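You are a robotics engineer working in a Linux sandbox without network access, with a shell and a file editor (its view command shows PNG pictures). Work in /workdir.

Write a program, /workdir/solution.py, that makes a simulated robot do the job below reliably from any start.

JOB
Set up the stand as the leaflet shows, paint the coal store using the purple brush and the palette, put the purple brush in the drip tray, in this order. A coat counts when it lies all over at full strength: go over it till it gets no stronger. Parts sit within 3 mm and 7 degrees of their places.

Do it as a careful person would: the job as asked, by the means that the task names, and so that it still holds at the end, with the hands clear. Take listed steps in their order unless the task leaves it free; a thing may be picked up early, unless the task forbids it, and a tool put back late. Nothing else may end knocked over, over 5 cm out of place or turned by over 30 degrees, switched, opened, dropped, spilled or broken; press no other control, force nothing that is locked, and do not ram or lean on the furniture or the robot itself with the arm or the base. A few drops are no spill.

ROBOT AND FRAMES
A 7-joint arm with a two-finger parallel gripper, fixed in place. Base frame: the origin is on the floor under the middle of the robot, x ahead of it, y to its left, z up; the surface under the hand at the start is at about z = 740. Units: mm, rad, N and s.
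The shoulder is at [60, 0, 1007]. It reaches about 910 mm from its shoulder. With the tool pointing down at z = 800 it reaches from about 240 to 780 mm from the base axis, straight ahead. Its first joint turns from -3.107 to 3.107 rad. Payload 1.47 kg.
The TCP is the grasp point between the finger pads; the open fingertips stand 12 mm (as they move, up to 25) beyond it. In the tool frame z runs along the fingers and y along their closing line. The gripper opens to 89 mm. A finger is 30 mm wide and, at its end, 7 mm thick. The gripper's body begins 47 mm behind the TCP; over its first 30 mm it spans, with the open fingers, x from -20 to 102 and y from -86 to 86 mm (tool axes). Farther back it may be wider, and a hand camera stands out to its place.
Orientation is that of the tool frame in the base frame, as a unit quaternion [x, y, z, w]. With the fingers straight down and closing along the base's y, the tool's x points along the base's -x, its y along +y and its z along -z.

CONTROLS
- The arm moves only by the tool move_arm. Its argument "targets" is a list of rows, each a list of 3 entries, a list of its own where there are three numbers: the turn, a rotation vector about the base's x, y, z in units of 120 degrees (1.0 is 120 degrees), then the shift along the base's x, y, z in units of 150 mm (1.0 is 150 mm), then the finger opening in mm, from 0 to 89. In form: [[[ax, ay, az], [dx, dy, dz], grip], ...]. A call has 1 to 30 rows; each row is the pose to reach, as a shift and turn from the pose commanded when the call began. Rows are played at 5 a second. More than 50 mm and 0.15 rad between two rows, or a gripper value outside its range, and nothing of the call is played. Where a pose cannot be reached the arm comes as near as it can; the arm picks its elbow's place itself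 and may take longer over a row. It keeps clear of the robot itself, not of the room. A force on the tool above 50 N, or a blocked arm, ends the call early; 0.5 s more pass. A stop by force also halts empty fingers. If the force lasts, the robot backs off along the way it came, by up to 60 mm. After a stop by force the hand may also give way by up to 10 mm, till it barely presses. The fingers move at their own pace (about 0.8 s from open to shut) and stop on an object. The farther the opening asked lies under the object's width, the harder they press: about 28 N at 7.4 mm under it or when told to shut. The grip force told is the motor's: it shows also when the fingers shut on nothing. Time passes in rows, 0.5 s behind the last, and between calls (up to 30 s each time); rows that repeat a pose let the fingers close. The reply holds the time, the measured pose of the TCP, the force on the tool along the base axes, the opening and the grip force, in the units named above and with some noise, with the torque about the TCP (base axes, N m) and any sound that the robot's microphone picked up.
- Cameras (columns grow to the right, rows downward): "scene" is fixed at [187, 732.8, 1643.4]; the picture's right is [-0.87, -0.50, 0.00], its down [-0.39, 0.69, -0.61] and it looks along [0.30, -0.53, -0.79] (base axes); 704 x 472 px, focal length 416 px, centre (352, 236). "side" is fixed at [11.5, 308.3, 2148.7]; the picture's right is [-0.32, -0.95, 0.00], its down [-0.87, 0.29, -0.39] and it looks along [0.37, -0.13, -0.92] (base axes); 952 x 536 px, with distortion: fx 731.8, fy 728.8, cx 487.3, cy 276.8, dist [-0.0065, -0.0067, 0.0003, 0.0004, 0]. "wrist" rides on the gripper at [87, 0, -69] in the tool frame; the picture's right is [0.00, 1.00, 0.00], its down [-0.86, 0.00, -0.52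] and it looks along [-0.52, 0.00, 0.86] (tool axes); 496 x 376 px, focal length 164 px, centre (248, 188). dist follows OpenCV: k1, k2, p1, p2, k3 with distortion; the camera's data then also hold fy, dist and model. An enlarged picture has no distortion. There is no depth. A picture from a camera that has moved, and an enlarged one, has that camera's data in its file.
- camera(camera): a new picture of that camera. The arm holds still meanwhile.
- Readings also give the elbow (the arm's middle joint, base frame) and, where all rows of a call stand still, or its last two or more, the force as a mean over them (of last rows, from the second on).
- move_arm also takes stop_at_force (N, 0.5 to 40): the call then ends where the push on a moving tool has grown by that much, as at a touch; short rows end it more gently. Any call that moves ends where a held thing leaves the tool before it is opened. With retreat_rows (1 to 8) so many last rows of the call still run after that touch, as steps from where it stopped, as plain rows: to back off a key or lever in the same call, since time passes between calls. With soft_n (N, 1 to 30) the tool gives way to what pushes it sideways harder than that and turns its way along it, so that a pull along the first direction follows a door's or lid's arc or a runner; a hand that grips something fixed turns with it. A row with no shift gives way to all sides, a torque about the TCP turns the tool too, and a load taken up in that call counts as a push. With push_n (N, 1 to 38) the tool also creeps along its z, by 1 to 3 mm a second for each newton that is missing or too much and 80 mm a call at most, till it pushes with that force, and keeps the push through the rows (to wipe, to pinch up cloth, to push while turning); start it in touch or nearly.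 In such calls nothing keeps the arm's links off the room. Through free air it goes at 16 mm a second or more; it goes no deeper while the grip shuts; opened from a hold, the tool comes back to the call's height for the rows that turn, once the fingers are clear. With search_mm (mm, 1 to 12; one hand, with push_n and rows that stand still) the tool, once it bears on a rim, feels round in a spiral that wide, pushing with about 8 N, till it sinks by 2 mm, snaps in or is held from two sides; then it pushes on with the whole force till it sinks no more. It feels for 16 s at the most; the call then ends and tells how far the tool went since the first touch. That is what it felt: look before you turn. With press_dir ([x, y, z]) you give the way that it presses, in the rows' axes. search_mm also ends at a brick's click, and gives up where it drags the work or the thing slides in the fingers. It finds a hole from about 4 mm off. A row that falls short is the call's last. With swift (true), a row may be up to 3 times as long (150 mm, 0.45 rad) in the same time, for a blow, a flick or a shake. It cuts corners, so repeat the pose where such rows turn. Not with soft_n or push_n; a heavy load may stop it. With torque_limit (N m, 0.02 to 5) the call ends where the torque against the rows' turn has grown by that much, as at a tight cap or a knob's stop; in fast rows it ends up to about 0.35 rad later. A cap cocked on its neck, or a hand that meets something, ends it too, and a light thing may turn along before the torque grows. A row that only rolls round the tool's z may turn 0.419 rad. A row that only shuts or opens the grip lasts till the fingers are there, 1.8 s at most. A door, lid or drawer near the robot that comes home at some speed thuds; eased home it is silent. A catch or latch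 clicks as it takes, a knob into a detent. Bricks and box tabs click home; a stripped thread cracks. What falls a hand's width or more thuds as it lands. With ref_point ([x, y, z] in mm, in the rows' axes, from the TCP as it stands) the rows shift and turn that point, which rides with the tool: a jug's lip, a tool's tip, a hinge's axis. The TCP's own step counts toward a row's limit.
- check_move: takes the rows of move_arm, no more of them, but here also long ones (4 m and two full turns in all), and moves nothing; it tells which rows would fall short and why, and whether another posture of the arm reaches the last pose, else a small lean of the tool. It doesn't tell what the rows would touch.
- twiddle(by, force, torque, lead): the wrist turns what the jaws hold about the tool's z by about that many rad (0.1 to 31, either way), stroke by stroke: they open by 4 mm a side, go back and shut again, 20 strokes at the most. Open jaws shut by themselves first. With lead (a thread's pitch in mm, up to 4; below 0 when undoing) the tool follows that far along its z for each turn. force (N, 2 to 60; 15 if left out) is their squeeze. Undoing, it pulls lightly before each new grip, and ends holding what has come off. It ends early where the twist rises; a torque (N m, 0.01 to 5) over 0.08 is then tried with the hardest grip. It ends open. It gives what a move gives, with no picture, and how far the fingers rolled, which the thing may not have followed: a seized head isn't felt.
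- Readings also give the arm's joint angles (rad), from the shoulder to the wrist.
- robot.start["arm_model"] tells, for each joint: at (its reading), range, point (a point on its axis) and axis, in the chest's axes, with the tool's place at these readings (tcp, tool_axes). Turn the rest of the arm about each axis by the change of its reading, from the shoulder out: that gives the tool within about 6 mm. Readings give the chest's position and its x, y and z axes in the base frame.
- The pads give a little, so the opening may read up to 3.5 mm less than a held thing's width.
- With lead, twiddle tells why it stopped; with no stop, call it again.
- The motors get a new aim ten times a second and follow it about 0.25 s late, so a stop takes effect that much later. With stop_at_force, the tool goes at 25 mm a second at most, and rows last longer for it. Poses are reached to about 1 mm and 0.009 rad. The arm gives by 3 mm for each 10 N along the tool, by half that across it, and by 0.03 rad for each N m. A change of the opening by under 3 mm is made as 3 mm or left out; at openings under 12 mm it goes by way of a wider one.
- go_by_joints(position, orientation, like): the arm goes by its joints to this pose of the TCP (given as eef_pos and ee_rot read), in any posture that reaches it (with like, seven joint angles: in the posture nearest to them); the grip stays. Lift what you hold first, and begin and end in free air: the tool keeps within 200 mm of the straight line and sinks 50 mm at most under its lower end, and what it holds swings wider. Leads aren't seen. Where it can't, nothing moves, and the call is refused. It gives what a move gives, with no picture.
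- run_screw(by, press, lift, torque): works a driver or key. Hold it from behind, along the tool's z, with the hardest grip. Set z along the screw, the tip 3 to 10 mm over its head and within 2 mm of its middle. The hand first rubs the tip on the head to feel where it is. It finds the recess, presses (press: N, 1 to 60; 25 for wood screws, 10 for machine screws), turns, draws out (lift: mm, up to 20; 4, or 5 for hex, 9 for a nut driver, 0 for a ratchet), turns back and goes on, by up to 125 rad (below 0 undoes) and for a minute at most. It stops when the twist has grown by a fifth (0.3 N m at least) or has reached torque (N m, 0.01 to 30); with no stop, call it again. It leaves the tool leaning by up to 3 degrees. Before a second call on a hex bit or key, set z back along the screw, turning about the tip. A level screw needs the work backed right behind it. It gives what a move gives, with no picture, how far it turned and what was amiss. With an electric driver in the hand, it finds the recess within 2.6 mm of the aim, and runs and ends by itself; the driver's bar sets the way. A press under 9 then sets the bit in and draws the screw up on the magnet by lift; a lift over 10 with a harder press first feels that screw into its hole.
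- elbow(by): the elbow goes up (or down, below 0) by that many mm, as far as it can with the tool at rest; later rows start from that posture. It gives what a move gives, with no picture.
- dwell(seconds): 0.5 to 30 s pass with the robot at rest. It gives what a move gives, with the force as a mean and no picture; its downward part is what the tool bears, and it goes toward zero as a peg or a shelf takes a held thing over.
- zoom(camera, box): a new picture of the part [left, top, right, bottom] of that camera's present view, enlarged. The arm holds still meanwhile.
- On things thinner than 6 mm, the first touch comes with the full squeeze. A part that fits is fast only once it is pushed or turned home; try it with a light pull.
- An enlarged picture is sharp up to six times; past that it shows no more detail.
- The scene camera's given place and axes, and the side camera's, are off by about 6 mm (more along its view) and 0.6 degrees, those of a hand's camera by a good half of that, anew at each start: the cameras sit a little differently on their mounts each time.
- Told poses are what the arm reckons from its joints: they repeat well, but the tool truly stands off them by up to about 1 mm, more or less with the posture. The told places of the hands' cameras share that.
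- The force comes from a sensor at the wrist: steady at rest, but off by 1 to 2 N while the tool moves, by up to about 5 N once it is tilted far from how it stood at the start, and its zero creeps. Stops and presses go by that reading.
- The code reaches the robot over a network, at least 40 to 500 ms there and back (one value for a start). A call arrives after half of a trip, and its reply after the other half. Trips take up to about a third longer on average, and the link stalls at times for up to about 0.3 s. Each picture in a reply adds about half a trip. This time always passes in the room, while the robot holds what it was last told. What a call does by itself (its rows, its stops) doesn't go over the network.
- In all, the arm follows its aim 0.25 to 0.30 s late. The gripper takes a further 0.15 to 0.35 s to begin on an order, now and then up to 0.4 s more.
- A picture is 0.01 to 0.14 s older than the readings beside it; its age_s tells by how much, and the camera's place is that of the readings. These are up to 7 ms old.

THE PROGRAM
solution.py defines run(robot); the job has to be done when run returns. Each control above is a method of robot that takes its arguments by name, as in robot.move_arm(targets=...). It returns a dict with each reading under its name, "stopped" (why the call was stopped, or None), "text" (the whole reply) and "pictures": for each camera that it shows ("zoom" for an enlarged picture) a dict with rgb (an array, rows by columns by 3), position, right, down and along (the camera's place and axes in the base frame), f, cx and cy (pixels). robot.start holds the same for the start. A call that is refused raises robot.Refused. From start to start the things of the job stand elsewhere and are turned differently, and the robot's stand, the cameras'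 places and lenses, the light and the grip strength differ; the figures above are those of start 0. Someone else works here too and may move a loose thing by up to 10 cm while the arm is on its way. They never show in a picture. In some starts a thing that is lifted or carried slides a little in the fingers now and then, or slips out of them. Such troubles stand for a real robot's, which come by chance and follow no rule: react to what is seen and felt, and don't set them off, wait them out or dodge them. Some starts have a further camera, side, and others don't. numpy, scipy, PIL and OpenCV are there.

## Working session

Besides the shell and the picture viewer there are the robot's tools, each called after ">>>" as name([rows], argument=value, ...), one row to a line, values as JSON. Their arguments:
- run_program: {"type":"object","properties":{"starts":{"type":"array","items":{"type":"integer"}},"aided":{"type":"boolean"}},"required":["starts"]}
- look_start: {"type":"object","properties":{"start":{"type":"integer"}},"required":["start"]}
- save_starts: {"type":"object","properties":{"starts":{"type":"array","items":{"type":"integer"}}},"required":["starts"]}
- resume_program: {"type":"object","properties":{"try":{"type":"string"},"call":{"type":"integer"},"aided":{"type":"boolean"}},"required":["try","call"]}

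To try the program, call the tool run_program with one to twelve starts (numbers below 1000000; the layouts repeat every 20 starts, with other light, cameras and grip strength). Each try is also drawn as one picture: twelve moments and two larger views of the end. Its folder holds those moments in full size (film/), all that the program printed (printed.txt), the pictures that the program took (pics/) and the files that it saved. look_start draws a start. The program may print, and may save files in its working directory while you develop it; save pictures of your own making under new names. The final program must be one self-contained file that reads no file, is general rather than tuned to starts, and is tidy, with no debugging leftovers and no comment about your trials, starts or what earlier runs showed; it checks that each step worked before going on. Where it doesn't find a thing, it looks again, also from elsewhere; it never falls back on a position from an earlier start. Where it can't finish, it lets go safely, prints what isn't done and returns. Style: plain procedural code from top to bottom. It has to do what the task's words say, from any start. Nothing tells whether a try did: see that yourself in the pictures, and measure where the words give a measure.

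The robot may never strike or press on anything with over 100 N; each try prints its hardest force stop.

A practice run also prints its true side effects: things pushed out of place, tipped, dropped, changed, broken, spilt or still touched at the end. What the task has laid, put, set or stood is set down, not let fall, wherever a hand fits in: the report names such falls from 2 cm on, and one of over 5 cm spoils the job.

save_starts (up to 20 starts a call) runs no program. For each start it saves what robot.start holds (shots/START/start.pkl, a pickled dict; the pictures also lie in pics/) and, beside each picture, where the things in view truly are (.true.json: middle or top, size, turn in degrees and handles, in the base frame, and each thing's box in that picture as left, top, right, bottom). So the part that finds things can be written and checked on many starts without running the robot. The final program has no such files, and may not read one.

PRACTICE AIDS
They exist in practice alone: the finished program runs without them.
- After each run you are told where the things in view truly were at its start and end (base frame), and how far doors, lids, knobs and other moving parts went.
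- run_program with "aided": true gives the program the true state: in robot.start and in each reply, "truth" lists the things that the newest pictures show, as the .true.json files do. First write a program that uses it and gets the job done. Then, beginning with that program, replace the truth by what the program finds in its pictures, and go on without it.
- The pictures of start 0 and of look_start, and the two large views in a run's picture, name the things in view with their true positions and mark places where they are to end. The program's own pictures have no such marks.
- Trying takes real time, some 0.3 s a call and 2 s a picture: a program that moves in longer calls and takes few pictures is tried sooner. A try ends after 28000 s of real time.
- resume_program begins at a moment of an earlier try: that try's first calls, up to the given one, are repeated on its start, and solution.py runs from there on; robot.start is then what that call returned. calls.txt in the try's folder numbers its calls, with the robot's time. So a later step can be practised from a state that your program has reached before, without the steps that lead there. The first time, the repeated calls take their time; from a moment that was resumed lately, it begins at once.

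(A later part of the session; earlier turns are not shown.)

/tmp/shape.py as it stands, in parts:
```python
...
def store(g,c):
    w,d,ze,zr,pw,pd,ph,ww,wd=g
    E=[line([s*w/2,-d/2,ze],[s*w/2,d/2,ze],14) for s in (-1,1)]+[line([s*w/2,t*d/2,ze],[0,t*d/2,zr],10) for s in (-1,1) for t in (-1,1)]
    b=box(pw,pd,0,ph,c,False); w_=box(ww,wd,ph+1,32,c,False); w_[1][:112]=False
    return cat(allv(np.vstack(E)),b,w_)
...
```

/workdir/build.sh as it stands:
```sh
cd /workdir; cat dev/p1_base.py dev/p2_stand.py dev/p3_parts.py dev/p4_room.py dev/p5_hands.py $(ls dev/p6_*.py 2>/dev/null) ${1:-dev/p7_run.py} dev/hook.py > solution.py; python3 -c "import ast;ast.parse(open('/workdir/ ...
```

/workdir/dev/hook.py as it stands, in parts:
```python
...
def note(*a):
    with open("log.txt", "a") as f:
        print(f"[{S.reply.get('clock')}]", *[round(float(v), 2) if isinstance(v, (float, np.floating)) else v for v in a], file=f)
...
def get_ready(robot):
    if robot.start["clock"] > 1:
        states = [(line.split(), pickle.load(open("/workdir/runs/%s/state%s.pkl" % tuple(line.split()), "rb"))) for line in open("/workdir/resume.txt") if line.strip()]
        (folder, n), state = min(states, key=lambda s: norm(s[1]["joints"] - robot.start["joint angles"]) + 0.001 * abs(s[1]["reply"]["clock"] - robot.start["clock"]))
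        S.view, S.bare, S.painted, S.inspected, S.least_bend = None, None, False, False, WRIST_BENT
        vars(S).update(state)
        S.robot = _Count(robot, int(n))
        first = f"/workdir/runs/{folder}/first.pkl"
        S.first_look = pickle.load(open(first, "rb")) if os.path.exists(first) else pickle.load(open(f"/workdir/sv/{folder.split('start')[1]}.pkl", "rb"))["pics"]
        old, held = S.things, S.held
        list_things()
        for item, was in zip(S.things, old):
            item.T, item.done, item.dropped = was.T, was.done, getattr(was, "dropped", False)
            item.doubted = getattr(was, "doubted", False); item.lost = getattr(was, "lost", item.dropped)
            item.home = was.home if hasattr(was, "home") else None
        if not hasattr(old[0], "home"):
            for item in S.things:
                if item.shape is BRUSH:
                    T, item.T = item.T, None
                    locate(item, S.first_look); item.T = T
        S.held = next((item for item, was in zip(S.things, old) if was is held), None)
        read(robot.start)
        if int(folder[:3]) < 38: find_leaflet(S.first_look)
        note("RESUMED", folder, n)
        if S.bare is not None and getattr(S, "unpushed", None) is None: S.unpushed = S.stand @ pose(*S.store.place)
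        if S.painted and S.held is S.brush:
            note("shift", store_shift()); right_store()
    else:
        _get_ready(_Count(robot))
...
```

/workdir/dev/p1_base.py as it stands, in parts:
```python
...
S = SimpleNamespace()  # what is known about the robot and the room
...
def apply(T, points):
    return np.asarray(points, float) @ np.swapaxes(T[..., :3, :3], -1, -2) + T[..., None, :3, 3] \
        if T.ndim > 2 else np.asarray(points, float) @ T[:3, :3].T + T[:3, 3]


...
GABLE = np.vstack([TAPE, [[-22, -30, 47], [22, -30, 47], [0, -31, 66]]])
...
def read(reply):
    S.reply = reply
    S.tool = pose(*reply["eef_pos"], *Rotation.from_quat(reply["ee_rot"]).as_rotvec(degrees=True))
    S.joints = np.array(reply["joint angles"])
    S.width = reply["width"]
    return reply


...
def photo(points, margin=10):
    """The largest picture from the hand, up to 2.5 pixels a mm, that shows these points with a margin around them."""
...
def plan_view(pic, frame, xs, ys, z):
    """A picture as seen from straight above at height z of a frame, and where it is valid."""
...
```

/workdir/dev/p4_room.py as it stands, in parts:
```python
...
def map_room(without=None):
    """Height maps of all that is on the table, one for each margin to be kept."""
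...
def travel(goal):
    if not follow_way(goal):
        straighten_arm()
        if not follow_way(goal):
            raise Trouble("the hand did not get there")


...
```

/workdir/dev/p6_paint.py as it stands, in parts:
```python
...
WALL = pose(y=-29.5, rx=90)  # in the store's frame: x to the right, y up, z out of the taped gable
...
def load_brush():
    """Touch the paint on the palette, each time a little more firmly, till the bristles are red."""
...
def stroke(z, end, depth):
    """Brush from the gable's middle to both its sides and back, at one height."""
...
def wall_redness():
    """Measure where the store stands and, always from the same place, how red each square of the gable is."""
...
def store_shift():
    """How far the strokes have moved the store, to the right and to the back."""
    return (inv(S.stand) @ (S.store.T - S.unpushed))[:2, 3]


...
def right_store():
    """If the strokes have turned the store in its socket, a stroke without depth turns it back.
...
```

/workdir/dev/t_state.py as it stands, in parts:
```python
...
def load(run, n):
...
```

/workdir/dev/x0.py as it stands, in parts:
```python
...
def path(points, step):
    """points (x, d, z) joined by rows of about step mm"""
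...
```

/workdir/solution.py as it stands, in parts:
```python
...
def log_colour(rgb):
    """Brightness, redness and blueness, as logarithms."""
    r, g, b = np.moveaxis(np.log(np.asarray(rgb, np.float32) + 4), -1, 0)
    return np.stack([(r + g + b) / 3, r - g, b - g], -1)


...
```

View /tmp/fine.png

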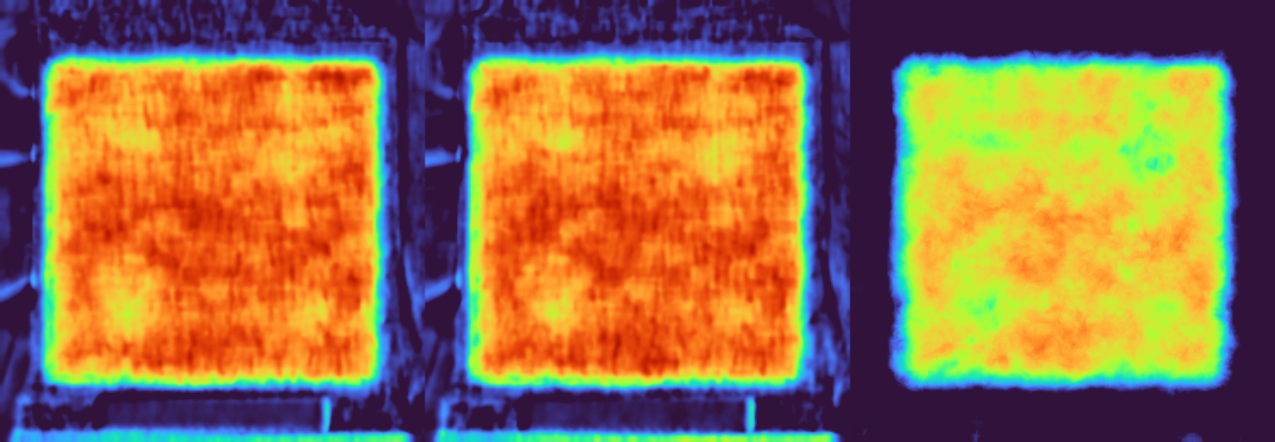

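>>> run_program(starts=[50,51,52,53,54,55,56,57,58,59], aided=true)

```text
start 50: the program ran to its end; ended at 1327 s after 606 calls; force stops 0; side effects: none; picture: runs/051_start50/film.png
truly, at the start (base frame, mm): stubby brown paint pot middle [447.0, 517.0, 775.0], turned 83.0 degrees; stubby red paint pot middle [319.0, 618.0, 775.0], turned 102.0 degrees; stubby cream paint pot middle [292.0, 353.0, 775.0], turned -95.0 degrees; stubby grey paint pot middle [373.0, 513.0, 775.0], turned 35.0 degrees; thimble cup middle [294.0, 49.0, 753.0], turned -34.0 degrees; thimble cup middle [488.0, 30.0, 753.0], turned 53.0 degrees; brush washing beaker middle [534.0, 531.0, 764.0], turned -65.0 degrees; dabbing sponge middle [495.0, 462.0, 755.0], turned 80.0 degrees; wooden painting handle middle [431.0, 65.0, 768.0], turned -28.0 degrees; model cradle middle [522.0, -52.0, 747.0], turned 35.0 degrees; coal store middle [568.0, 60.0, 774.0], turned 86.0 degrees; palette middle [367.0, -2.0, 749.0], turned 79.0 degrees; red round brush middle [332.0, 372.0, 756.0], turned 1.0 degrees; red round brush middle [374.0, 372.0, 756.0], turned 1.0 degrees; purple brush middle [374.0, 166.0, 756.0], turned 1.0 degrees; drip tray top [317.0, 190.0, 744.0], turned -90.0 degrees
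truly, at the end (base frame, mm): stubby brown paint pot middle [542.0, 355.0, 783.0], turned 113.0 degrees; stubby red paint pot middle [542.0, 295.0, 783.0], turned 87.0 degrees; stubby cream paint pot middle [542.0, 235.0, 783.0], turned -20.0 degrees; stubby grey paint pot middle [542.0, 175.0, 783.0], turned 46.0 degrees; thimble cup middle [436.0, 391.0, 767.0], turned 12.0 degrees; thimble cup middle [482.0, 391.0, 767.0], turned 53.0 degrees; brush washing beaker middle [460.0, 327.0, 776.0], turned -49.0 degrees; dabbing sponge middle [542.0, 399.0, 769.0], turned 90.0 degrees; wooden painting handle middle [448.0, 265.0, 773.0], turned -1.0 degrees; model cradle middle [448.0, 265.0, 800.0], turned 88.0 degrees; coal store middle [449.0, 265.0, 837.0], turned -92.0 degrees; palette middle [460.0, 203.0, 765.0], turned 90.0 degrees; red round brush middle [500.0, 135.0, 819.0], turned 131.0 degrees; red round brush middle [444.0, 135.0, 819.0], turned -19.0 degrees; purple brush middle [319.0, 190.0, 749.0], turned -2.0 degrees; drip tray top [320.0, 191.0, 744.0], turned -90.0 degrees

start 51: the program ran to its end; ended at 1129 s after 579 calls; force stops 0; side effects: none; picture: runs/051_start51/film.png
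truly, at the start (base frame, mm): stubby brown paint pot middle [377.0, 597.0, 775.0], turned 80.0 degrees; stubby red paint pot middle [664.0, 595.0, 775.0], turned 73.0 degrees; stubby cream paint pot middle [293.0, 599.0, 775.0], turned -132.0 degrees; stubby grey paint pot middle [561.0, 570.0, 775.0], turned -135.0 degrees; thimble cup middle [584.0, 56.0, 753.0], turned -5.0 degrees; thimble cup middle [356.0, 141.0, 753.0], turned -95.0 degrees; brush washing beaker middle [270.0, 471.0, 764.0], turned 135.0 degrees; dabbing sponge middle [485.0, 637.0, 755.0], turned 30.0 degrees; wooden painting handle middle [634.0, 295.0, 768.0], turned 17.0 degrees; model cradle middle [461.0, 70.0, 747.0], turned 137.0 degrees; coal store middle [615.0, 130.0, 774.0], turned 62.0 degrees; palette middle [459.0, 178.0, 749.0], turned 123.0 degrees; red round brush middle [332.0, 472.0, 756.0], turned 1.0 degrees; red round brush middle [374.0, 472.0, 756.0], turned 1.0 degrees; purple brush middle [374.0, 266.0, 756.0], turned 1.0 degrees; drip tray top [306.0, 277.0, 744.0], turned -96.0 degrees
truly, at the end (base frame, mm): stubby brown paint pot middle [542.0, 455.0, 783.0], turned 65.0 degrees; stubby red paint pot middle [542.0, 395.0, 783.0], turned 73.0 degrees; stubby cream paint pot middle [542.0, 335.0, 783.0], turned -147.0 degrees; stubby grey paint pot middle [541.0, 275.0, 783.0], turned -104.0 degrees; thimble cup middle [482.0, 491.0, 767.0], turned -50.0 degrees; thimble cup middle [436.0, 491.0, 767.0], turned -111.0 degrees; brush washing beaker middle [460.0, 428.0, 776.0], turned 165.0 degrees; dabbing sponge middle [542.0, 499.0, 769.0], turned 90.0 degrees; wooden painting handle middle [448.0, 365.0, 773.0], turned -2.0 degrees; model cradle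 middle [448.0, 365.0, 800.0], turned -92.0 degrees; coal store middle [449.0, 366.0, 837.0], turned -92.0 degrees; palette middle [460.0, 304.0, 765.0], turned 90.0 degrees; red round brush middle [500.0, 235.0, 819.0], turned 133.0 degrees; red round brush middle [444.0, 235.0, 819.0], turned 119.0 degrees; purple brush middle [307.0, 277.0, 749.0], turned 172.0 degrees; drip tray top [308.0, 277.0, 744.0], turned -96.0 degrees

start 52: the program ran to its end; ended at 1003 s after 534 calls; force stops 0; side effects: none; picture: runs/051_start52/film.png
truly, at the start (base frame, mm): stubby brown paint pot middle [285.0, 454.0, 775.0], turned 169.0 degrees; stubby red paint pot middle [277.0, 328.0, 775.0], turned -80.0 degrees; stubby cream paint pot middle [463.0, 487.0, 775.0], turned -147.0 degrees; stubby grey paint pot middle [363.0, 543.0, 775.0], turned 83.0 degrees; thimble cup middle [554.0, 70.0, 753.0], turned -120.0 degrees; thimble cup middle [366.0, 54.0, 753.0], turned -1.0 degrees; brush washing beaker middle [502.0, 559.0, 764.0], turned 87.0 degrees; dabbing sponge middle [300.0, 544.0, 755.0], turned 72.0 degrees; wooden painting handle middle [292.0, -19.0, 768.0], turned 168.0 degrees; model cradle middle [476.0, -40.0, 747.0], turned 164.0 degrees; coal store middle [651.0, -18.0, 774.0], turned 158.0 degrees; palette middle [395.0, -38.0, 749.0], turned -101.0 degrees; red round brush middle [332.0, 372.0, 756.0], turned 1.0 degrees; red round brush middle [374.0, 372.0, 756.0], turned 1.0 degrees; purple brush middle [374.0, 166.0, 756.0], turned 1.0 degrees; drip tray top [290.0, 189.0, 744.0], turned -94.0 degrees
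truly, at the end (base frame, mm): stubby brown paint pot middle [542.0, 355.0, 783.0], turned 108.0 degrees; stubby red paint pot middle [542.0, 295.0, 783.0], turned -35.0 degrees; stubby cream paint pot middle [542.0, 235.0, 783.0], turned -131.0 degrees; stubby grey paint pot middle [542.0, 175.0, 783.0], turned 158.0 degrees; thimble cup middle [436.0, 391.0, 767.0], turned 166.0 degrees; thimble cup middle [482.0, 391.0, 767.0], turned -61.0 degrees; brush washing beaker middle [460.0, 327.0, 776.0], turned 57.0 degrees; dabbing sponge middle [542.0, 399.0, 769.0], turned 91.0 degrees; wooden painting handle middle [448.0, 265.0, 773.0], turned 178.0 degrees; model cradle middle [448.0, 266.0, 800.0], turned -92.0 degrees; coal store middle [449.0, 266.0, 837.0], turned -92.0 degrees; palette middle [460.0, 203.0, 765.0], turned -90.0 degrees; red round brush middle [500.0, 135.0, 819.0], turned 130.0 degrees; red round brush middle [444.0, 135.0, 819.0], turned 116.0 degrees; purple brush middle [287.0, 189.0, 749.0], turned -4.0 degrees; drip tray top [293.0, 189.0, 744.0], turned -95.0 degrees

start 53: the program ran to its end; ended at 1321 s after 719 calls; force stops 0; side effects: none; picture: runs/051_start53/film.png
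truly, at the start (base frame, mm): stubby brown paint pot middle [135.0, 451.0, 775.0], turned -120.0 degrees; stubby red paint pot middle [278.0, 477.0, 775.0], turned 140.0 degrees; stubby cream paint pot middle [192.0, 400.0, 775.0], turned -147.0 degrees; stubby grey paint pot middle [377.0, 488.0, 775.0], turned 48.0 degrees; thimble cup middle [563.0, -20.0, 753.0], turned -168.0 degrees; thimble cup middle [674.0, 119.0, 753.0], turned 23.0 degrees; brush washing beaker middle [434.0, 625.0, 764.0], turned 12.0 degrees; dabbing sponge middle [325.0, 524.0, 755.0], turned -178.0 degrees; wooden painting handle middle [826.0, 212.0, 768.0], turned -173.0 degrees; model cradle middle [718.0, 230.0, 747.0], turned 155.0 degrees; coal store middle [770.0, 130.0, 774.0], turned -33.0 degrees; palette middle [668.0, 25.0, 749.0], turned 38.0 degrees; red round brush middle [325.0, 286.0, 756.0], turned 46.0 degrees; red round brush middle [355.0, 315.0, 756.0], turned 46.0 degrees; purple brush middle [501.0, 170.0, 756.0], turned 46.0 degrees; drip tray top [487.0, 111.0, 744.0], turned -47.0 degrees
truly, at the end (base frame, mm): stubby brown paint pot middle [485.0, 422.0, 783.0], turned -165.0 degrees; stubby red paint pot middle [528.0, 379.0, 783.0], turned 94.0 degrees; stubby cream paint pot middle [570.0, 337.0, 783.0], turned -116.0 degrees; stubby grey paint pot middle [613.0, 295.0, 783.0], turned 72.0 degrees; thimble cup middle [418.0, 405.0, 767.0], turned -138.0 degrees; thimble cup middle [385.0, 373.0, 767.0], turned 53.0 degrees; brush washing beaker middle [447.0, 345.0, 776.0], turned 72.0 degrees; dabbing sponge middle [454.0, 453.0, 769.0], turned 135.0 degrees; wooden painting handle middle [483.0, 292.0, 773.0], turned 134.0 degrees; model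 cradle middle [483.0, 292.0, 800.0], turned 133.0 degrees; coal store middle [484.0, 292.0, 837.0], turned -47.0 degrees; palette middle [536.0, 257.0, 765.0], turned 135.0 degrees; red round brush middle [612.0, 237.0, 819.0], turned 97.0 degrees; red round brush middle [572.0, 197.0, 819.0], turned 101.0 degrees; purple brush middle [488.0, 111.0, 749.0], turned -140.0 degrees; drip tray top [487.0, 111.0, 744.0], turned -48.0 degrees

start 54: the program ran to its end; ended at 1201 s after 540 calls; force stops 0; side effects: none; picture: runs/051_start54/film.png
truly, at the start (base frame, mm): stubby brown paint pot middle [375.0, 418.0, 775.0], turned -44.0 degrees; stubby red paint pot middle [572.0, 496.0, 775.0], turned 14.0 degrees; stubby cream paint pot middle [704.0, 442.0, 775.0], turned -2.0 degrees; stubby grey paint pot middle [541.0, 560.0, 775.0], turned 156.0 degrees; thimble cup middle [609.0, -38.0, 753.0], turned -177.0 degrees; thimble cup middle [437.0, 53.0, 753.0], turned -39.0 degrees; brush washing beaker middle [473.0, 536.0, 764.0], turned 159.0 degrees; dabbing sponge middle [397.0, 495.0, 755.0], turned 133.0 degrees; wooden painting handle middle [519.0, 47.0, 768.0], turned 57.0 degrees; model cradle middle [645.0, 40.0, 747.0], turned -102.0 degrees; coal store middle [680.0, -50.0, 774.0], turned -4.0 degrees; palette middle [446.0, -19.0, 749.0], turned 106.0 degrees; red round brush middle [432.0, 372.0, 756.0], turned 1.0 degrees; red round brush middle [474.0, 372.0, 756.0], turned 1.0 degrees; purple brush middle [474.0, 166.0, 756.0], turned 1.0 degrees; drip tray top [402.0, 191.0, 744.0], turned -93.0 degrees
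truly, at the end (base frame, mm): stubby brown paint pot middle [641.0, 355.0, 783.0], turned -44.0 degrees; stubby red paint pot middle [642.0, 296.0, 783.0], turned -1.0 degrees; stubby cream paint pot middle [641.0, 235.0, 783.0], turned 56.0 degrees; stubby grey paint pot middle [641.0, 175.0, 783.0], turned -174.0 degrees; thimble cup middle [536.0, 391.0, 767.0], turned -147.0 degrees; thimble cup middle [582.0, 391.0, 767.0], turned -39.0 degrees; brush washing beaker middle [560.0, 328.0, 776.0], turned 159.0 degrees; dabbing sponge middle [642.0, 400.0, 769.0], turned 90.0 degrees; wooden painting handle middle [548.0, 265.0, 773.0], turned 89.0 degrees; model cradle middle [548.0, 265.0, 800.0], turned -91.0 degrees; coal store middle [549.0, 265.0, 837.0], turned -92.0 degrees; palette middle [560.0, 204.0, 765.0], turned 90.0 degrees; red round brush middle [544.0, 135.0, 819.0], turned -18.0 degrees; red round brush middle [600.0, 135.0, 819.0], turned 104.0 degrees; purple brush middle [403.0, 191.0, 749.0], turned -5.0 degrees; drip tray top [402.0, 191.0, 744.0], turned -93.0 degrees

start 55: the program ran to its end; ended at 1208 s after 594 calls; force stops 0; side effects: none; picture: runs/051_start55/film.png
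truly, at the start (base frame, mm): stubby brown paint pot middle [403.0, 288.0, 775.0], turned 139.0 degrees; stubby red paint pot middle [325.0, 371.0, 775.0], turned -42.0 degrees; stubby cream paint pot middle [394.0, 530.0, 775.0], turned -64.0 degrees; stubby grey paint pot middle [450.0, 492.0, 775.0], turned -168.0 degrees; thimble cup middle [788.0, 276.0, 753.0], turned 93.0 degrees; thimble cup middle [662.0, -10.0, 753.0], turned -15.0 degrees; brush washing beaker middle [436.0, 588.0, 764.0], turned -48.0 degrees; dabbing sponge middle [311.0, 473.0, 755.0], turned -66.0 degrees; wooden painting handle middle [696.0, 430.0, 768.0], turned 165.0 degrees; model cradle middle [794.0, 173.0, 747.0], turned -42.0 degrees; coal store middle [874.0, 334.0, 774.0], turned -35.0 degrees; palette middle [702.0, 65.0, 749.0], turned 110.0 degrees; red round brush middle [431.0, 321.0, 756.0], turned 46.0 degrees; red round brush middle [461.0, 351.0, 756.0], turned 46.0 degrees; purple brush middle [607.0, 205.0, 756.0], turned 46.0 degrees; drip tray top [541.0, 168.0, 744.0], turned -47.0 degrees
truly, at the end (base frame, mm): stubby brown paint pot middle [591.0, 457.0, 783.0], turned 139.0 degrees; stubby red paint pot middle [634.0, 415.0, 783.0], turned -72.0 degrees; stubby cream paint pot middle [677.0, 373.0, 783.0], turned 11.0 degrees; stubby grey paint pot middle [719.0, 330.0, 783.0], turned 162.0 degrees; thimble cup middle [491.0, 408.0, 767.0], turned 33.0 degrees; thimble cup middle [524.0, 440.0, 767.0], turned -1.0 degrees; brush washing beaker middle [554.0, 380.0, 776.0], turned -93.0 degrees; dabbing sponge middle [561.0, 489.0, 769.0], turned -45.0 degrees; wooden painting handle middle [589.0, 328.0, 773.0], turned -137.0 degrees; model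 cradle middle [590.0, 328.0, 800.0], turned -47.0 degrees; coal store middle [590.0, 328.0, 837.0], turned -47.0 degrees; palette middle [642.0, 292.0, 765.0], turned 135.0 degrees; red round brush middle [718.0, 272.0, 819.0], turned 68.0 degrees; red round brush middle [678.0, 232.0, 819.0], turned 116.0 degrees; purple brush middle [542.0, 168.0, 749.0], turned 41.0 degrees; drip tray top [543.0, 169.0, 744.0], turned -47.0 degrees

start 56: the program ran to its end; ended at 1143 s after 614 calls; force stops 0; side effects: none; picture: runs/051_start56/film.png
truly, at the start (base frame, mm): stubby brown paint pot middle [230.0, 609.0, 775.0], turned 42.0 degrees; stubby red paint pot middle [558.0, 329.0, 775.0], turned -5.0 degrees; stubby cream paint pot middle [372.0, 655.0, 775.0], turned 94.0 degrees; stubby grey paint pot middle [301.0, 668.0, 775.0], turned -57.0 degrees; thimble cup middle [327.0, 136.0, 753.0], turned -103.0 degrees; thimble cup middle [384.0, 213.0, 753.0], turned 9.0 degrees; brush washing beaker middle [269.0, 737.0, 764.0], turned 85.0 degrees; dabbing sponge middle [552.0, 408.0, 755.0], turned -12.0 degrees; wooden painting handle middle [448.0, 192.0, 768.0], turned -123.0 degrees; model cradle middle [496.0, 97.0, 747.0], turned -63.0 degrees; coal store middle [525.0, 193.0, 774.0], turned 79.0 degrees; palette middle [263.0, 121.0, 749.0], turned -90.0 degrees; red round brush middle [282.0, 522.0, 756.0], turned 1.0 degrees; red round brush middle [324.0, 522.0, 756.0], turned 1.0 degrees; purple brush middle [324.0, 316.0, 756.0], turned 1.0 degrees; drip tray top [267.0, 334.0, 744.0], turned -84.0 degrees
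truly, at the end (base frame, mm): stubby brown paint pot middle [492.0, 506.0, 783.0], turned 72.0 degrees; stubby red paint pot middle [492.0, 445.0, 783.0], turned -65.0 degrees; stubby cream paint pot middle [492.0, 385.0, 783.0], turned 169.0 degrees; stubby grey paint pot middle [491.0, 325.0, 783.0], turned -72.0 degrees; thimble cup middle [386.0, 541.0, 767.0], turned -73.0 degrees; thimble cup middle [432.0, 541.0, 767.0], turned -42.0 degrees; brush washing beaker middle [409.0, 477.0, 776.0], turned 115.0 degrees; dabbing sponge middle [492.0, 550.0, 769.0], turned 90.0 degrees; wooden painting handle middle [398.0, 415.0, 773.0], turned -91.0 degrees; model cradle middle [398.0, 416.0, 800.0], turned -91.0 degrees; coal store middle [399.0, 416.0, 837.0], turned -91.0 degrees; palette middle [410.0, 353.0, 765.0], turned -90.0 degrees; red round brush middle [450.0, 285.0, 819.0], turned -5.0 degrees; red round brush middle [394.0, 285.0, 819.0], turned 131.0 degrees; purple brush middle [265.0, 334.0, 749.0], turned -176.0 degrees; drip tray top [266.0, 335.0, 744.0], turned -84.0 degrees

start 57: the program ran to its end; ended at 1148 s after 564 calls; force stops 0; side effects: none; picture: runs/051_start57/film.png
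truly, at the start (base frame, mm): stubby brown paint pot middle [598.0, 119.0, 775.0], turned -101.0 degrees; stubby red paint pot middle [596.0, 197.0, 775.0], turned 15.0 degrees; stubby cream paint pot middle [356.0, 239.0, 775.0], turned 121.0 degrees; stubby grey paint pot middle [432.0, 167.0, 775.0], turned 69.0 degrees; thimble cup middle [297.0, -294.0, 753.0], turned -3.0 degrees; thimble cup middle [368.0, -338.0, 753.0], turned 17.0 degrees; brush washing beaker middle [437.0, 237.0, 764.0], turned -84.0 degrees; dabbing sponge middle [513.0, 221.0, 755.0], turned 45.0 degrees; wooden painting handle middle [589.0, -78.0, 768.0], turned 92.0 degrees; model cradle middle [492.0, -256.0, 747.0], turned -110.0 degrees; coal store middle [609.0, -342.0, 774.0], turned -140.0 degrees; palette middle [382.0, -261.0, 749.0], turned 83.0 degrees; red round brush middle [332.0, 72.0, 756.0], turned 1.0 degrees; red round brush middle [374.0, 72.0, 756.0], turned 1.0 degrees; purple brush middle [374.0, -134.0, 756.0], turned 1.0 degrees; drip tray top [315.0, -121.0, 744.0], turned -90.0 degrees
truly, at the end (base frame, mm): stubby brown paint pot middle [542.0, 55.0, 783.0], turned -26.0 degrees; stubby red paint pot middle [543.0, -5.0, 783.0], turned 30.0 degrees; stubby cream paint pot middle [542.0, -65.0, 783.0], turned 77.0 degrees; stubby grey paint pot middle [542.0, -125.0, 783.0], turned 53.0 degrees; thimble cup middle [436.0, 91.0, 767.0], turned 41.0 degrees; thimble cup middle [482.0, 91.0, 767.0], turned 77.0 degrees; brush washing beaker middle [460.0, 28.0, 776.0], turned -69.0 degrees; dabbing sponge middle [542.0, 99.0, 769.0], turned 90.0 degrees; wooden painting handle middle [448.0, -35.0, 773.0], turned -1.0 degrees; model cradle middle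 [448.0, -34.0, 800.0], turned -91.0 degrees; coal store middle [449.0, -34.0, 837.0], turned -91.0 degrees; palette middle [460.0, -97.0, 765.0], turned 90.0 degrees; red round brush middle [500.0, -165.0, 819.0], turned 131.0 degrees; red round brush middle [444.0, -165.0, 819.0], turned 57.0 degrees; purple brush middle [316.0, -121.0, 749.0], turned 3.0 degrees; drip tray top [318.0, -121.0, 744.0], turned -88.0 degrees

start 58: the program ran to its end; ended at 1017 s after 531 calls; force stops 0; side effects: none; picture: runs/051_start58/film.png
truly, at the start (base frame, mm): stubby brown paint pot middle [130.0, 414.0, 775.0], turned -132.0 degrees; stubby red paint pot middle [321.0, 509.0, 775.0], turned -162.0 degrees; stubby cream paint pot middle [265.0, 203.0, 775.0], turned 36.0 degrees; stubby grey paint pot middle [482.0, 611.0, 775.0], turned 34.0 degrees; thimble cup middle [667.0, 162.0, 753.0], turned 106.0 degrees; thimble cup middle [471.0, 17.0, 753.0], turned -108.0 degrees; brush washing beaker middle [221.0, 495.0, 764.0], turned -46.0 degrees; dabbing sponge middle [211.0, 391.0, 755.0], turned 119.0 degrees; wooden painting handle middle [597.0, 177.0, 768.0], turned -98.0 degrees; model cradle middle [644.0, 67.0, 747.0], turned -113.0 degrees; coal store middle [654.0, 259.0, 774.0], turned -148.0 degrees; palette middle [518.0, 70.0, 749.0], turned 161.0 degrees; red round brush middle [255.0, 286.0, 756.0], turned 46.0 degrees; red round brush middle [284.0, 315.0, 756.0], turned 46.0 degrees; purple brush middle [430.0, 170.0, 756.0], turned 46.0 degrees; drip tray top [389.0, 138.0, 744.0], turned -43.0 degrees
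truly, at the end (base frame, mm): stubby brown paint pot middle [415.0, 422.0, 783.0], turned -147.0 degrees; stubby red paint pot middle [457.0, 380.0, 783.0], turned -132.0 degrees; stubby cream paint pot middle [499.0, 337.0, 783.0], turned -39.0 degrees; stubby grey paint pot middle [542.0, 295.0, 783.0], turned 19.0 degrees; thimble cup middle [315.0, 372.0, 767.0], turned -178.0 degrees; thimble cup middle [347.0, 405.0, 767.0], turned -92.0 degrees; brush washing beaker middle [377.0, 344.0, 776.0], turned -61.0 degrees; dabbing sponge middle [384.0, 454.0, 769.0], turned 135.0 degrees; wooden painting handle middle [412.0, 292.0, 773.0], turned -136.0 degrees; model cradle middle [412.0, 293.0, 800.0], turned -46.0 degrees; coal store middle [413.0, 293.0, 837.0], turned -46.0 degrees; palette middle [465.0, 257.0, 765.0], turned 135.0 degrees; red round brush middle [541.0, 237.0, 819.0], turned 162.0 degrees; red round brush middle [501.0, 197.0, 819.0], turned 118.0 degrees; purple brush middle [391.0, 139.0, 749.0], turned 45.0 degrees; drip tray top [391.0, 139.0, 744.0], turned -43.0 degrees

start 59: the program ran to its end; ended at 1150 s after 547 calls; force stops 0; side effects: none; picture: runs/051_start59/film.png
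truly, at the start (base frame, mm): stubby brown paint pot middle [427.0, 613.0, 775.0], turned 68.0 degrees; stubby red paint pot middle [363.0, 186.0, 775.0], turned -148.0 degrees; stubby cream paint pot middle [579.0, 414.0, 775.0], turned 113.0 degrees; stubby grey paint pot middle [171.0, 400.0, 775.0], turned 103.0 degrees; thimble cup middle [549.0, -17.0, 753.0], turned 120.0 degrees; thimble cup middle [635.0, 129.0, 753.0], turned -63.0 degrees; brush washing beaker middle [359.0, 529.0, 764.0], turned 120.0 degrees; dabbing sponge middle [346.0, 445.0, 755.0], turned 172.0 degrees; wooden painting handle middle [630.0, 360.0, 768.0], turned -131.0 degrees; model cradle middle [737.0, 101.0, 747.0], turned 16.0 degrees; coal store middle [703.0, 232.0, 774.0], turned -17.0 degrees; palette middle [633.0, -8.0, 749.0], turned 85.0 degrees; red round brush middle [325.0, 286.0, 756.0], turned 46.0 degrees; red round brush middle [355.0, 315.0, 756.0], turned 46.0 degrees; purple brush middle [501.0, 170.0, 756.0], turned 46.0 degrees; drip tray top [480.0, 104.0, 744.0], turned -51.0 degrees
truly, at the end (base frame, mm): stubby brown paint pot middle [486.0, 422.0, 783.0], turned 53.0 degrees; stubby red paint pot middle [529.0, 380.0, 783.0], turned -178.0 degrees; stubby cream paint pot middle [570.0, 338.0, 783.0], turned 53.0 degrees; stubby grey paint pot middle [613.0, 295.0, 783.0], turned 133.0 degrees; thimble cup middle [418.0, 405.0, 767.0], turned -150.0 degrees; thimble cup middle [385.0, 373.0, 767.0], turned -32.0 degrees; brush washing beaker middle [448.0, 344.0, 776.0], turned 150.0 degrees; dabbing sponge middle [455.0, 454.0, 769.0], turned 135.0 degrees; wooden painting handle middle [483.0, 292.0, 773.0], turned 135.0 degrees; model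 cradle middle [483.0, 292.0, 800.0], turned -46.0 degrees; coal store middle [484.0, 292.0, 837.0], turned -46.0 degrees; palette middle [536.0, 257.0, 765.0], turned 135.0 degrees; red round brush middle [572.0, 197.0, 819.0], turned 86.0 degrees; red round brush middle [612.0, 237.0, 819.0], turned 116.0 degrees; purple brush middle [479.0, 103.0, 749.0], turned -144.0 degrees; drip tray top [480.0, 103.0, 744.0], turned -52.0 degrees
```

```bash
cd /workdir; grep -E "TROUBLE|gone|GAVE|FELL|drag|righted|\] coat " runs/051_*/log.txt | sed 's/runs.051_//; s/.log.txt//' | cut -c1-130; for d in runs/051_*; do grep "TRUTH coal" $d/log.txt | tail -1 | cut -c1-80; done
```

```text
start50:[501.6] TROUBLE the handle is turned otherwise than it seemed
start50:[991.8] coat 0.4 0.07 gain 0.45 depth 1.2 shift [-0.54  1.41] 
start50:[1135.9] coat 0.45 0.38 gain 0.35 depth 0.8 shift [-0.51  1.72] 
start50:[1279.5] coat 0.42 0.38 gain 0.03 depth 0.8 shift [-0.59  2.  ] 
start50:[1298.9] righted [-0.64  2.04]
start51:[959.6] coat 0.44 0.38 gain 0.5 depth 1.2 shift [0.24 0.47] 
start51:[1087.6] coat 0.42 0.34 gain 0.03 depth 1.2 shift [-0.04  0.4 ] 
start52:[849.8] coat 0.47 0.4 gain 0.5 depth 1.2 shift [0.34 0.96] 
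start52:[977.4] coat 0.46 0.42 gain 0.03 depth 0.74 shift [0.11 1.1 ] 
start53:[197.5] TROUBLE the cream pot slipped out of the fingers
start53:[328.3] TROUBLE the grey pot slipped out of the fingers
start53:[705.0] TROUBLE the handle slipped out of the fingers
start53:[1168.9] coat 0.46 0.41 gain 0.49 depth 1.2 shift [-0.35  0.18] 
start53:[1299.2] coat 0.46 0.39 gain 0.02 depth 1.2 shift [-0.27  0.42] 
start54:[1019.8] coat 0.42 0.34 gain 0.48 depth 1.2 shift [-0.34  0.99] 
start54:[1170.3] coat 0.43 0.37 gain 0.06 depth 0.71 shift [0.1  1.09] 
start55:[1017.4] coat 0.34 0.25 gain 0.37 depth 1.2 shift [-0.22  0.66] 
start55:[1144.0] coat 0.37 0.33 gain 0.08 depth 1.04 shift [-0.02  0.17] 
start56:[309.9] TROUBLE the thimble cup slipped out of the fingers
start56:[1002.0] coat 0.46 0.41 gain 0.49 depth 1.2 shift [-0.06  0.7 ] 
start56:[1128.3] coat 0.45 0.41 gain 0.02 depth 1.0 shift [-0.2   0.85] 
start57:[449.4] TROUBLE the red brush is not where it was
start57:[991.2] coat 0.42 0.32 gain 0.46 depth 1.2 shift [-0.15 -0.89] 
start57:[1120.6] coat 0.42 0.33 gain 0.04 depth 1.2 shift [ 0.1  -0.24] 
start58:[871.2] coat 0.56 0.5 gain 0.62 depth 1.2 shift [0.16 0.58] 
start58:[1000.5] coat 0.55 0.5 gain 0.04 depth 1.12 shift [0.03 0.57] 
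start59:[931.8] coat 0.41 0.34 gain 0.43 depth 1.2 shift [-0.54 -0.  ] 
start59:[1068.3] coat 0.41 0.32 gain 0.01 depth 1.2 shift [-0.3  -0.28] 
[1298.9]       TRUTH coal store [ -0.02 -42.36  97.08] yaw -1.99 tilt 0 foot [80
[1113.2]       TRUTH coal store [ -0.51 -43.24  96.39] yaw -2.02 tilt 0 foot [80
[977.4]       TRUTH coal store [ -0.9  -43.12  96.51] yaw -1.95 tilt 0 foot [803
[1299.2]       TRUTH coal store [  0.96 -43.    97.  ] yaw -2.07 tilt 0 foot [80
[1170.3]       TRUTH coal store [ -0.16 -42.91  96.94] yaw -2.03 tilt 0 foot [80
[1192.5]       TRUTH coal store [ -0.22 -42.73  97.05] yaw -1.93 tilt 0 foot [80
[1128.3]       TRUTH coal store [ -0.67 -42.2   97.37] yaw -1.2 tilt 0 foot [803
[1120.6]       TRUTH coal store [ -0.94 -43.15  96.59] yaw -1.03 tilt 0 foot [80
[1000.5]       TRUTH coal store [  0.57 -43.12  96.12] yaw -1.07 tilt 0 foot [80
[1126.0]       TRUTH coal store [  0.56 -43.82  96.8 ] yaw -1.05 tilt 0 foot [80
```

```bash
cd /workdir && grep -A4 "\] coat " runs/051_start50/log.txt | head -5; grep -E "bristles|touch" runs/051_start50/log.txt | head -10 | cut -c1-110; python3 - <<'EOF'
import glob, cv2, numpy as np
rows=[]
for d in ('051_start50','051_start55'):
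    fs=sorted(glob.glob(f'/workdir/runs/{d}/w_*.png'))[:4]
    ims=[cv2.resize(np.clip(cv2.imread(f).astype(float)*1.7,0,255).astype(np.uint8)[100:],None,fx=1.3,fy=1.3) for f in fs]
    while len(ims)<4: ims.append(0*ims[0])
    rows.append(np.hstack(ims))
cv2.imwrite('/tmp/raw.png',np.vstack(rows))
EOF
```

```text
[991.8] coat 0.4 0.07 gain 0.45 depth 1.2 shift [-0.54  1.41] 
 [[0.41 0.44 0.41 0.39]
 [0.43 0.43 0.45 0.39]
 [0.43 0.42 0.4  0.37]
 [0.07 0.16 0.21 0.13]]
[853.9] touch [ 0.27  0.23 19.16] [0.1, 0.7, -0.2]
[856.5] bristles [-1.13  0.78 -0.33]
[886.6] touch [ 0.4  -0.23 19.4 ] [-0.1, 0.4, -0.2]
[889.1] bristles [-1.12  0.76 -0.33]
[919.9] touch [ 0.11 -0.62 19.7 ] [0.0, 1.2, -0.4]
[922.5] bristles [-1.04  0.57 -0.48]
[951.3] touch [-0.07  0.21 19.72] [0.5, 0.8, -0.3]
[953.8] bristles [-0.86  0.53 -0.41]
[960.7] touch [ 0.27  0.06 19.62] [0.3, 0.5, -0.1]
[963.3] bristles [-1.07  0.78 -0.33]
```

View /tmp/raw.png

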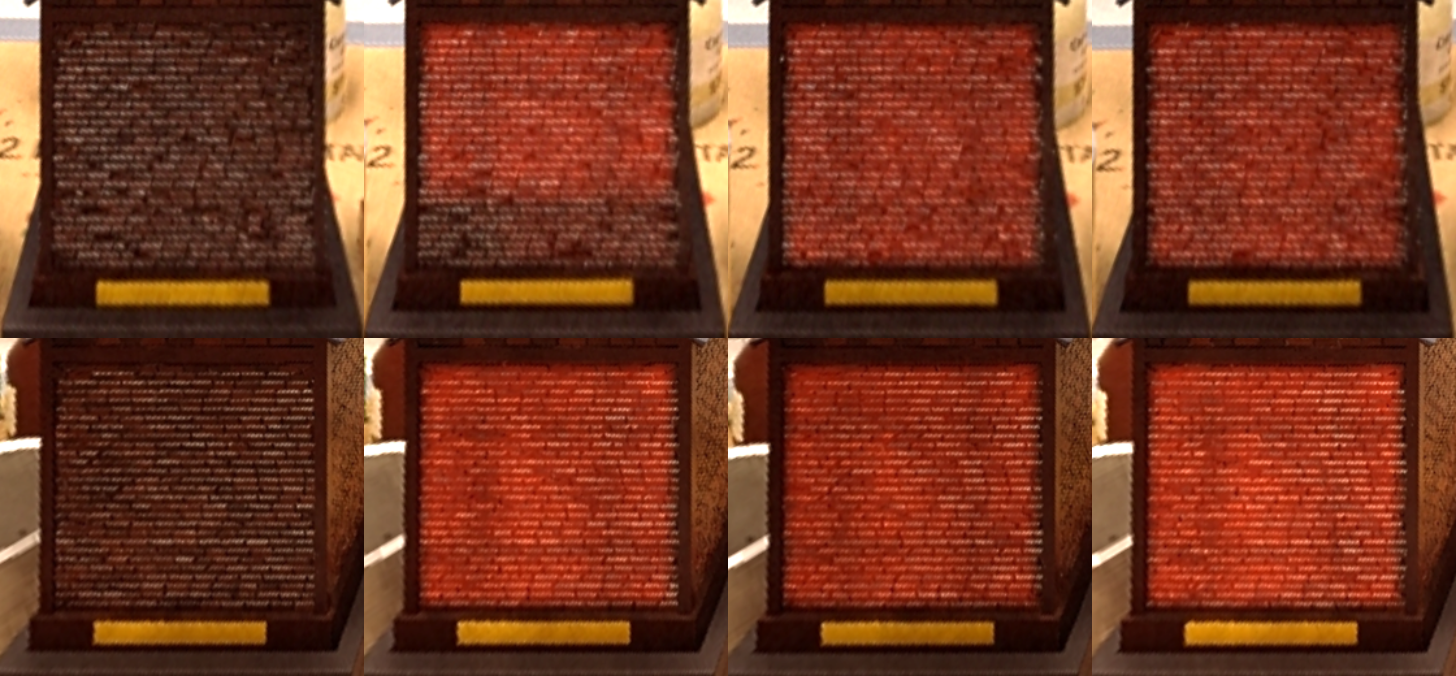

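```bash
cd /workdir && grep CHECKPOINT runs/051_start50/log.txt | tail -1 && n=$(grep CHECKPOINT runs/051_start50/log.txt | tail -1 | awk '{print $3}') && echo "051_start50 $n" > resume.txt && cp dev/hook.py /tmp/hook_keep.py && python3 - <<'EOF'
s = open('/workdir/dev/hook.py').read()
s = s.replace('''            note("shift", store_shift()); right_store()
''', '''            def shot(name):
                map_room(); travel(S.view); wall_redness()
                ims = [plan_view(photo(apply(S.store.T, GABLE), 15), S.store.T @ WALL, np.arange(-26, 26, 0.1), np.arange(2, 54, 0.1), 0)[0][::-1] for _ in range(5)]
                cv2.imwrite(name, np.mean(ims, 0)[..., ::-1].astype(np.uint8))
            shot("before.png")
            for z in (45, 37, 28, 19, 11):
                load_brush(); stroke(z, 19.5, 1.2)
            shot("after.png")
            right_store()
''')
open('/workdir/dev/hook.py', 'w').write(s)
EOF
sh build.sh; cp /tmp/hook_keep.py dev/hook.py
```

```text
[1298.9] CHECKPOINT 593 0
```

>>> resume_program(try="051_start50", call=593, aided=true)

```text
start 50: the program ran to its end; ended at 1520 s after 101 calls; force stops 0; side effects: none; picture: runs/052_start50/film.png
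truly, at the start (base frame, mm): stubby brown paint pot middle [447.0, 517.0, 775.0], turned 83.0 degrees; stubby red paint pot middle [319.0, 618.0, 775.0], turned 102.0 degrees; stubby cream paint pot middle [292.0, 353.0, 775.0], turned -95.0 degrees; stubby grey paint pot middle [373.0, 513.0, 775.0], turned 35.0 degrees; thimble cup middle [294.0, 49.0, 753.0], turned -34.0 degrees; thimble cup middle [488.0, 30.0, 753.0], turned 53.0 degrees; brush washing beaker middle [534.0, 531.0, 764.0], turned -65.0 degrees; dabbing sponge middle [495.0, 462.0, 755.0], turned 80.0 degrees; wooden painting handle middle [431.0, 65.0, 768.0], turned -28.0 degrees; model cradle middle [522.0, -52.0, 747.0], turned 35.0 degrees; coal store middle [568.0, 60.0, 774.0], turned 86.0 degrees; palette middle [367.0, -2.0, 749.0], turned 79.0 degrees; red round brush middle [332.0, 372.0, 756.0], turned 1.0 degrees; red round brush middle [374.0, 372.0, 756.0], turned 1.0 degrees; purple brush middle [374.0, 166.0, 756.0], turned 1.0 degrees; drip tray top [317.0, 190.0, 744.0], turned -90.0 degrees
truly, at the end (base frame, mm): stubby brown paint pot middle [542.0, 355.0, 783.0], turned 113.0 degrees; stubby red paint pot middle [542.0, 295.0, 783.0], turned 87.0 degrees; stubby cream paint pot middle [542.0, 235.0, 783.0], turned -20.0 degrees; stubby grey paint pot middle [542.0, 175.0, 783.0], turned 46.0 degrees; thimble cup middle [436.0, 391.0, 767.0], turned 12.0 degrees; thimble cup middle [482.0, 391.0, 767.0], turned 53.0 degrees; brush washing beaker middle [460.0, 327.0, 776.0], turned -49.0 degrees; dabbing sponge middle [542.0, 399.0, 769.0], turned 90.0 degrees; wooden painting handle middle [448.0, 265.0, 773.0], turned -1.0 degrees; model cradle middle [449.0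, 265.0, 800.0], turned 89.0 degrees; coal store middle [449.0, 265.0, 837.0], turned -91.0 degrees; palette middle [460.0, 203.0, 765.0], turned 90.0 degrees; red round brush middle [500.0, 135.0, 819.0], turned 131.0 degrees; red round brush middle [444.0, 135.0, 819.0], turned -19.0 degrees; purple brush middle [320.0, 191.0, 749.0], turned -2.0 degrees; drip tray top [320.0, 191.0, 744.0], turned -90.0 degrees
```

```bash
cd /workdir && sh build.sh && python3 - <<'EOF'
import cv2, numpy as np
a, b = [cv2.imread(f'/workdir/runs/052_start50/{n}.png').astype(float) for n in ('before', 'after')]
def red(im):
    im = cv2.GaussianBlur(im, (0, 0), 4)
    return np.log(im[..., 2] + 4) - np.log(im[..., 1] + 4)
d = red(b) - red(a)
cv2.imwrite('/tmp/raw.png', np.hstack([np.clip(a * 1.7, 0, 255), np.clip(b * 1.7, 0, 255), cv2.applyColorMap(np.clip((d + 0.4) / 0.8 * 255, 0, 255).astype(np.uint8), cv2.COLORMAP_TURBO)]).astype(np.uint8))
np.set_printoptions(precision=2, suppress=True, linewidth=200)
for im in (a, b):
    p = red(im)[90:430].mean(0); print(p[40:110:5], p[410:480:5])
EOF
```

```text
[0.29 0.42 0.69 0.8  0.82 0.76 0.72 0.75 0.79 0.81 0.81 0.81 0.81 0.8 ] [0.87 0.87 0.87 0.86 0.87 0.86 0.84 0.82 0.76 0.69 0.62 0.59 0.6  0.55]
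[0.3  0.46 0.72 0.81 0.83 0.77 0.73 0.76 0.81 0.82 0.82 0.83 0.83 0.83] [0.9  0.9  0.9  0.89 0.88 0.86 0.83 0.79 0.74 0.67 0.61 0.6  0.6  0.52]
```

View /tmp/raw.png

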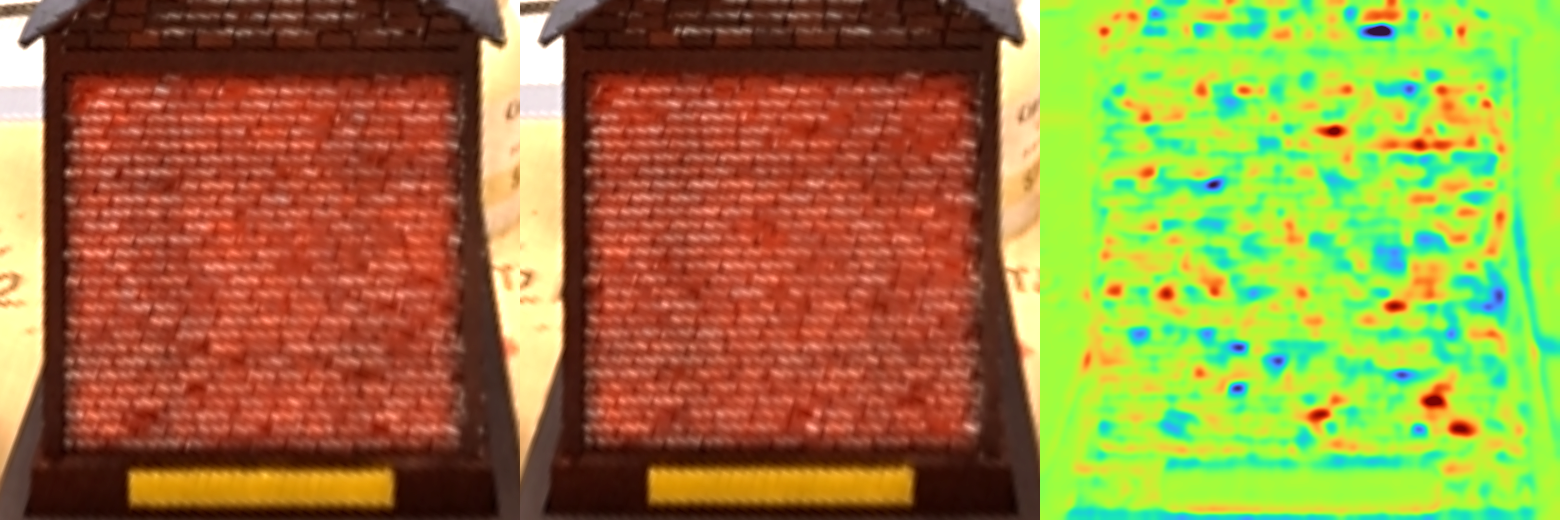

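```bash
cd /workdir && cat > dev/t_wall5.py <<'EOF'
import sys, glob, pickle
sys.path.insert(0, '/workdir')
from solution import *
xs, zs = np.arange(-18, 18, 0.25), np.arange(10, 46, 0.25)
def red(f):
    pic, T, wood = pickle.load(open(f, 'rb'))
    im = plan_view(pic, T @ WALL, xs, zs, 0)[0].astype(np.float32)
    im = cv2.morphologyEx(im, cv2.MORPH_OPEN, np.ones((5, 1)))
    return log_colour(cv2.resize(im, (3, 4), interpolation=cv2.INTER_AREA))[..., 1]
n = 0
for d in sorted(glob.glob('/workdir/runs/0[345]*/')):
    fs = sorted(glob.glob(d + 'w_*.pkl'))
    if len(fs) < 3 or '052_' in d: continue
    r = [red(f) for f in fs]
    c1, c = r[1] - r[0], r[-1] - r[0]
    if np.median(c) < 0.2: continue
    n += 1
    g = (c - c1) / np.median(c); g -= np.median(g)
    if g.max() > 0.17: print(d.split('/')[-2], 'rows bottom..top', np.round(g.max(1), 2), 'final min', np.round(c.min() / np.median(c), 2))
print(n)
EOF
python3 dev/t_wall5.py
```

```text
036_start6 rows bottom..top [ 0.77  0.16  0.01 -0.06] final min 0.85
037_start11 rows bottom..top [0.32 0.08 0.   0.05] final min 0.78
037_start2 rows bottom..top [ 0.24  0.04 -0.01  0.1 ] final min 0.81
039_start19 rows bottom..top [0.43 0.27 0.18 0.01] final min 0.93
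041_start20 rows bottom..top [0.2  0.12 0.   0.04] final min 0.95
041_start25 rows bottom..top [ 0.22  0.03 -0.01 -0.01] final min 0.9
041_start29 rows bottom..top [ 0.3   0.24  0.12 -0.06] final min 0.78
045_start34 rows bottom..top [ 0.2   0.11 -0.02  0.04] final min 0.73
051_start50 rows bottom..top [ 0.83  0.11  0.   -0.03] final min 0.92
60
```

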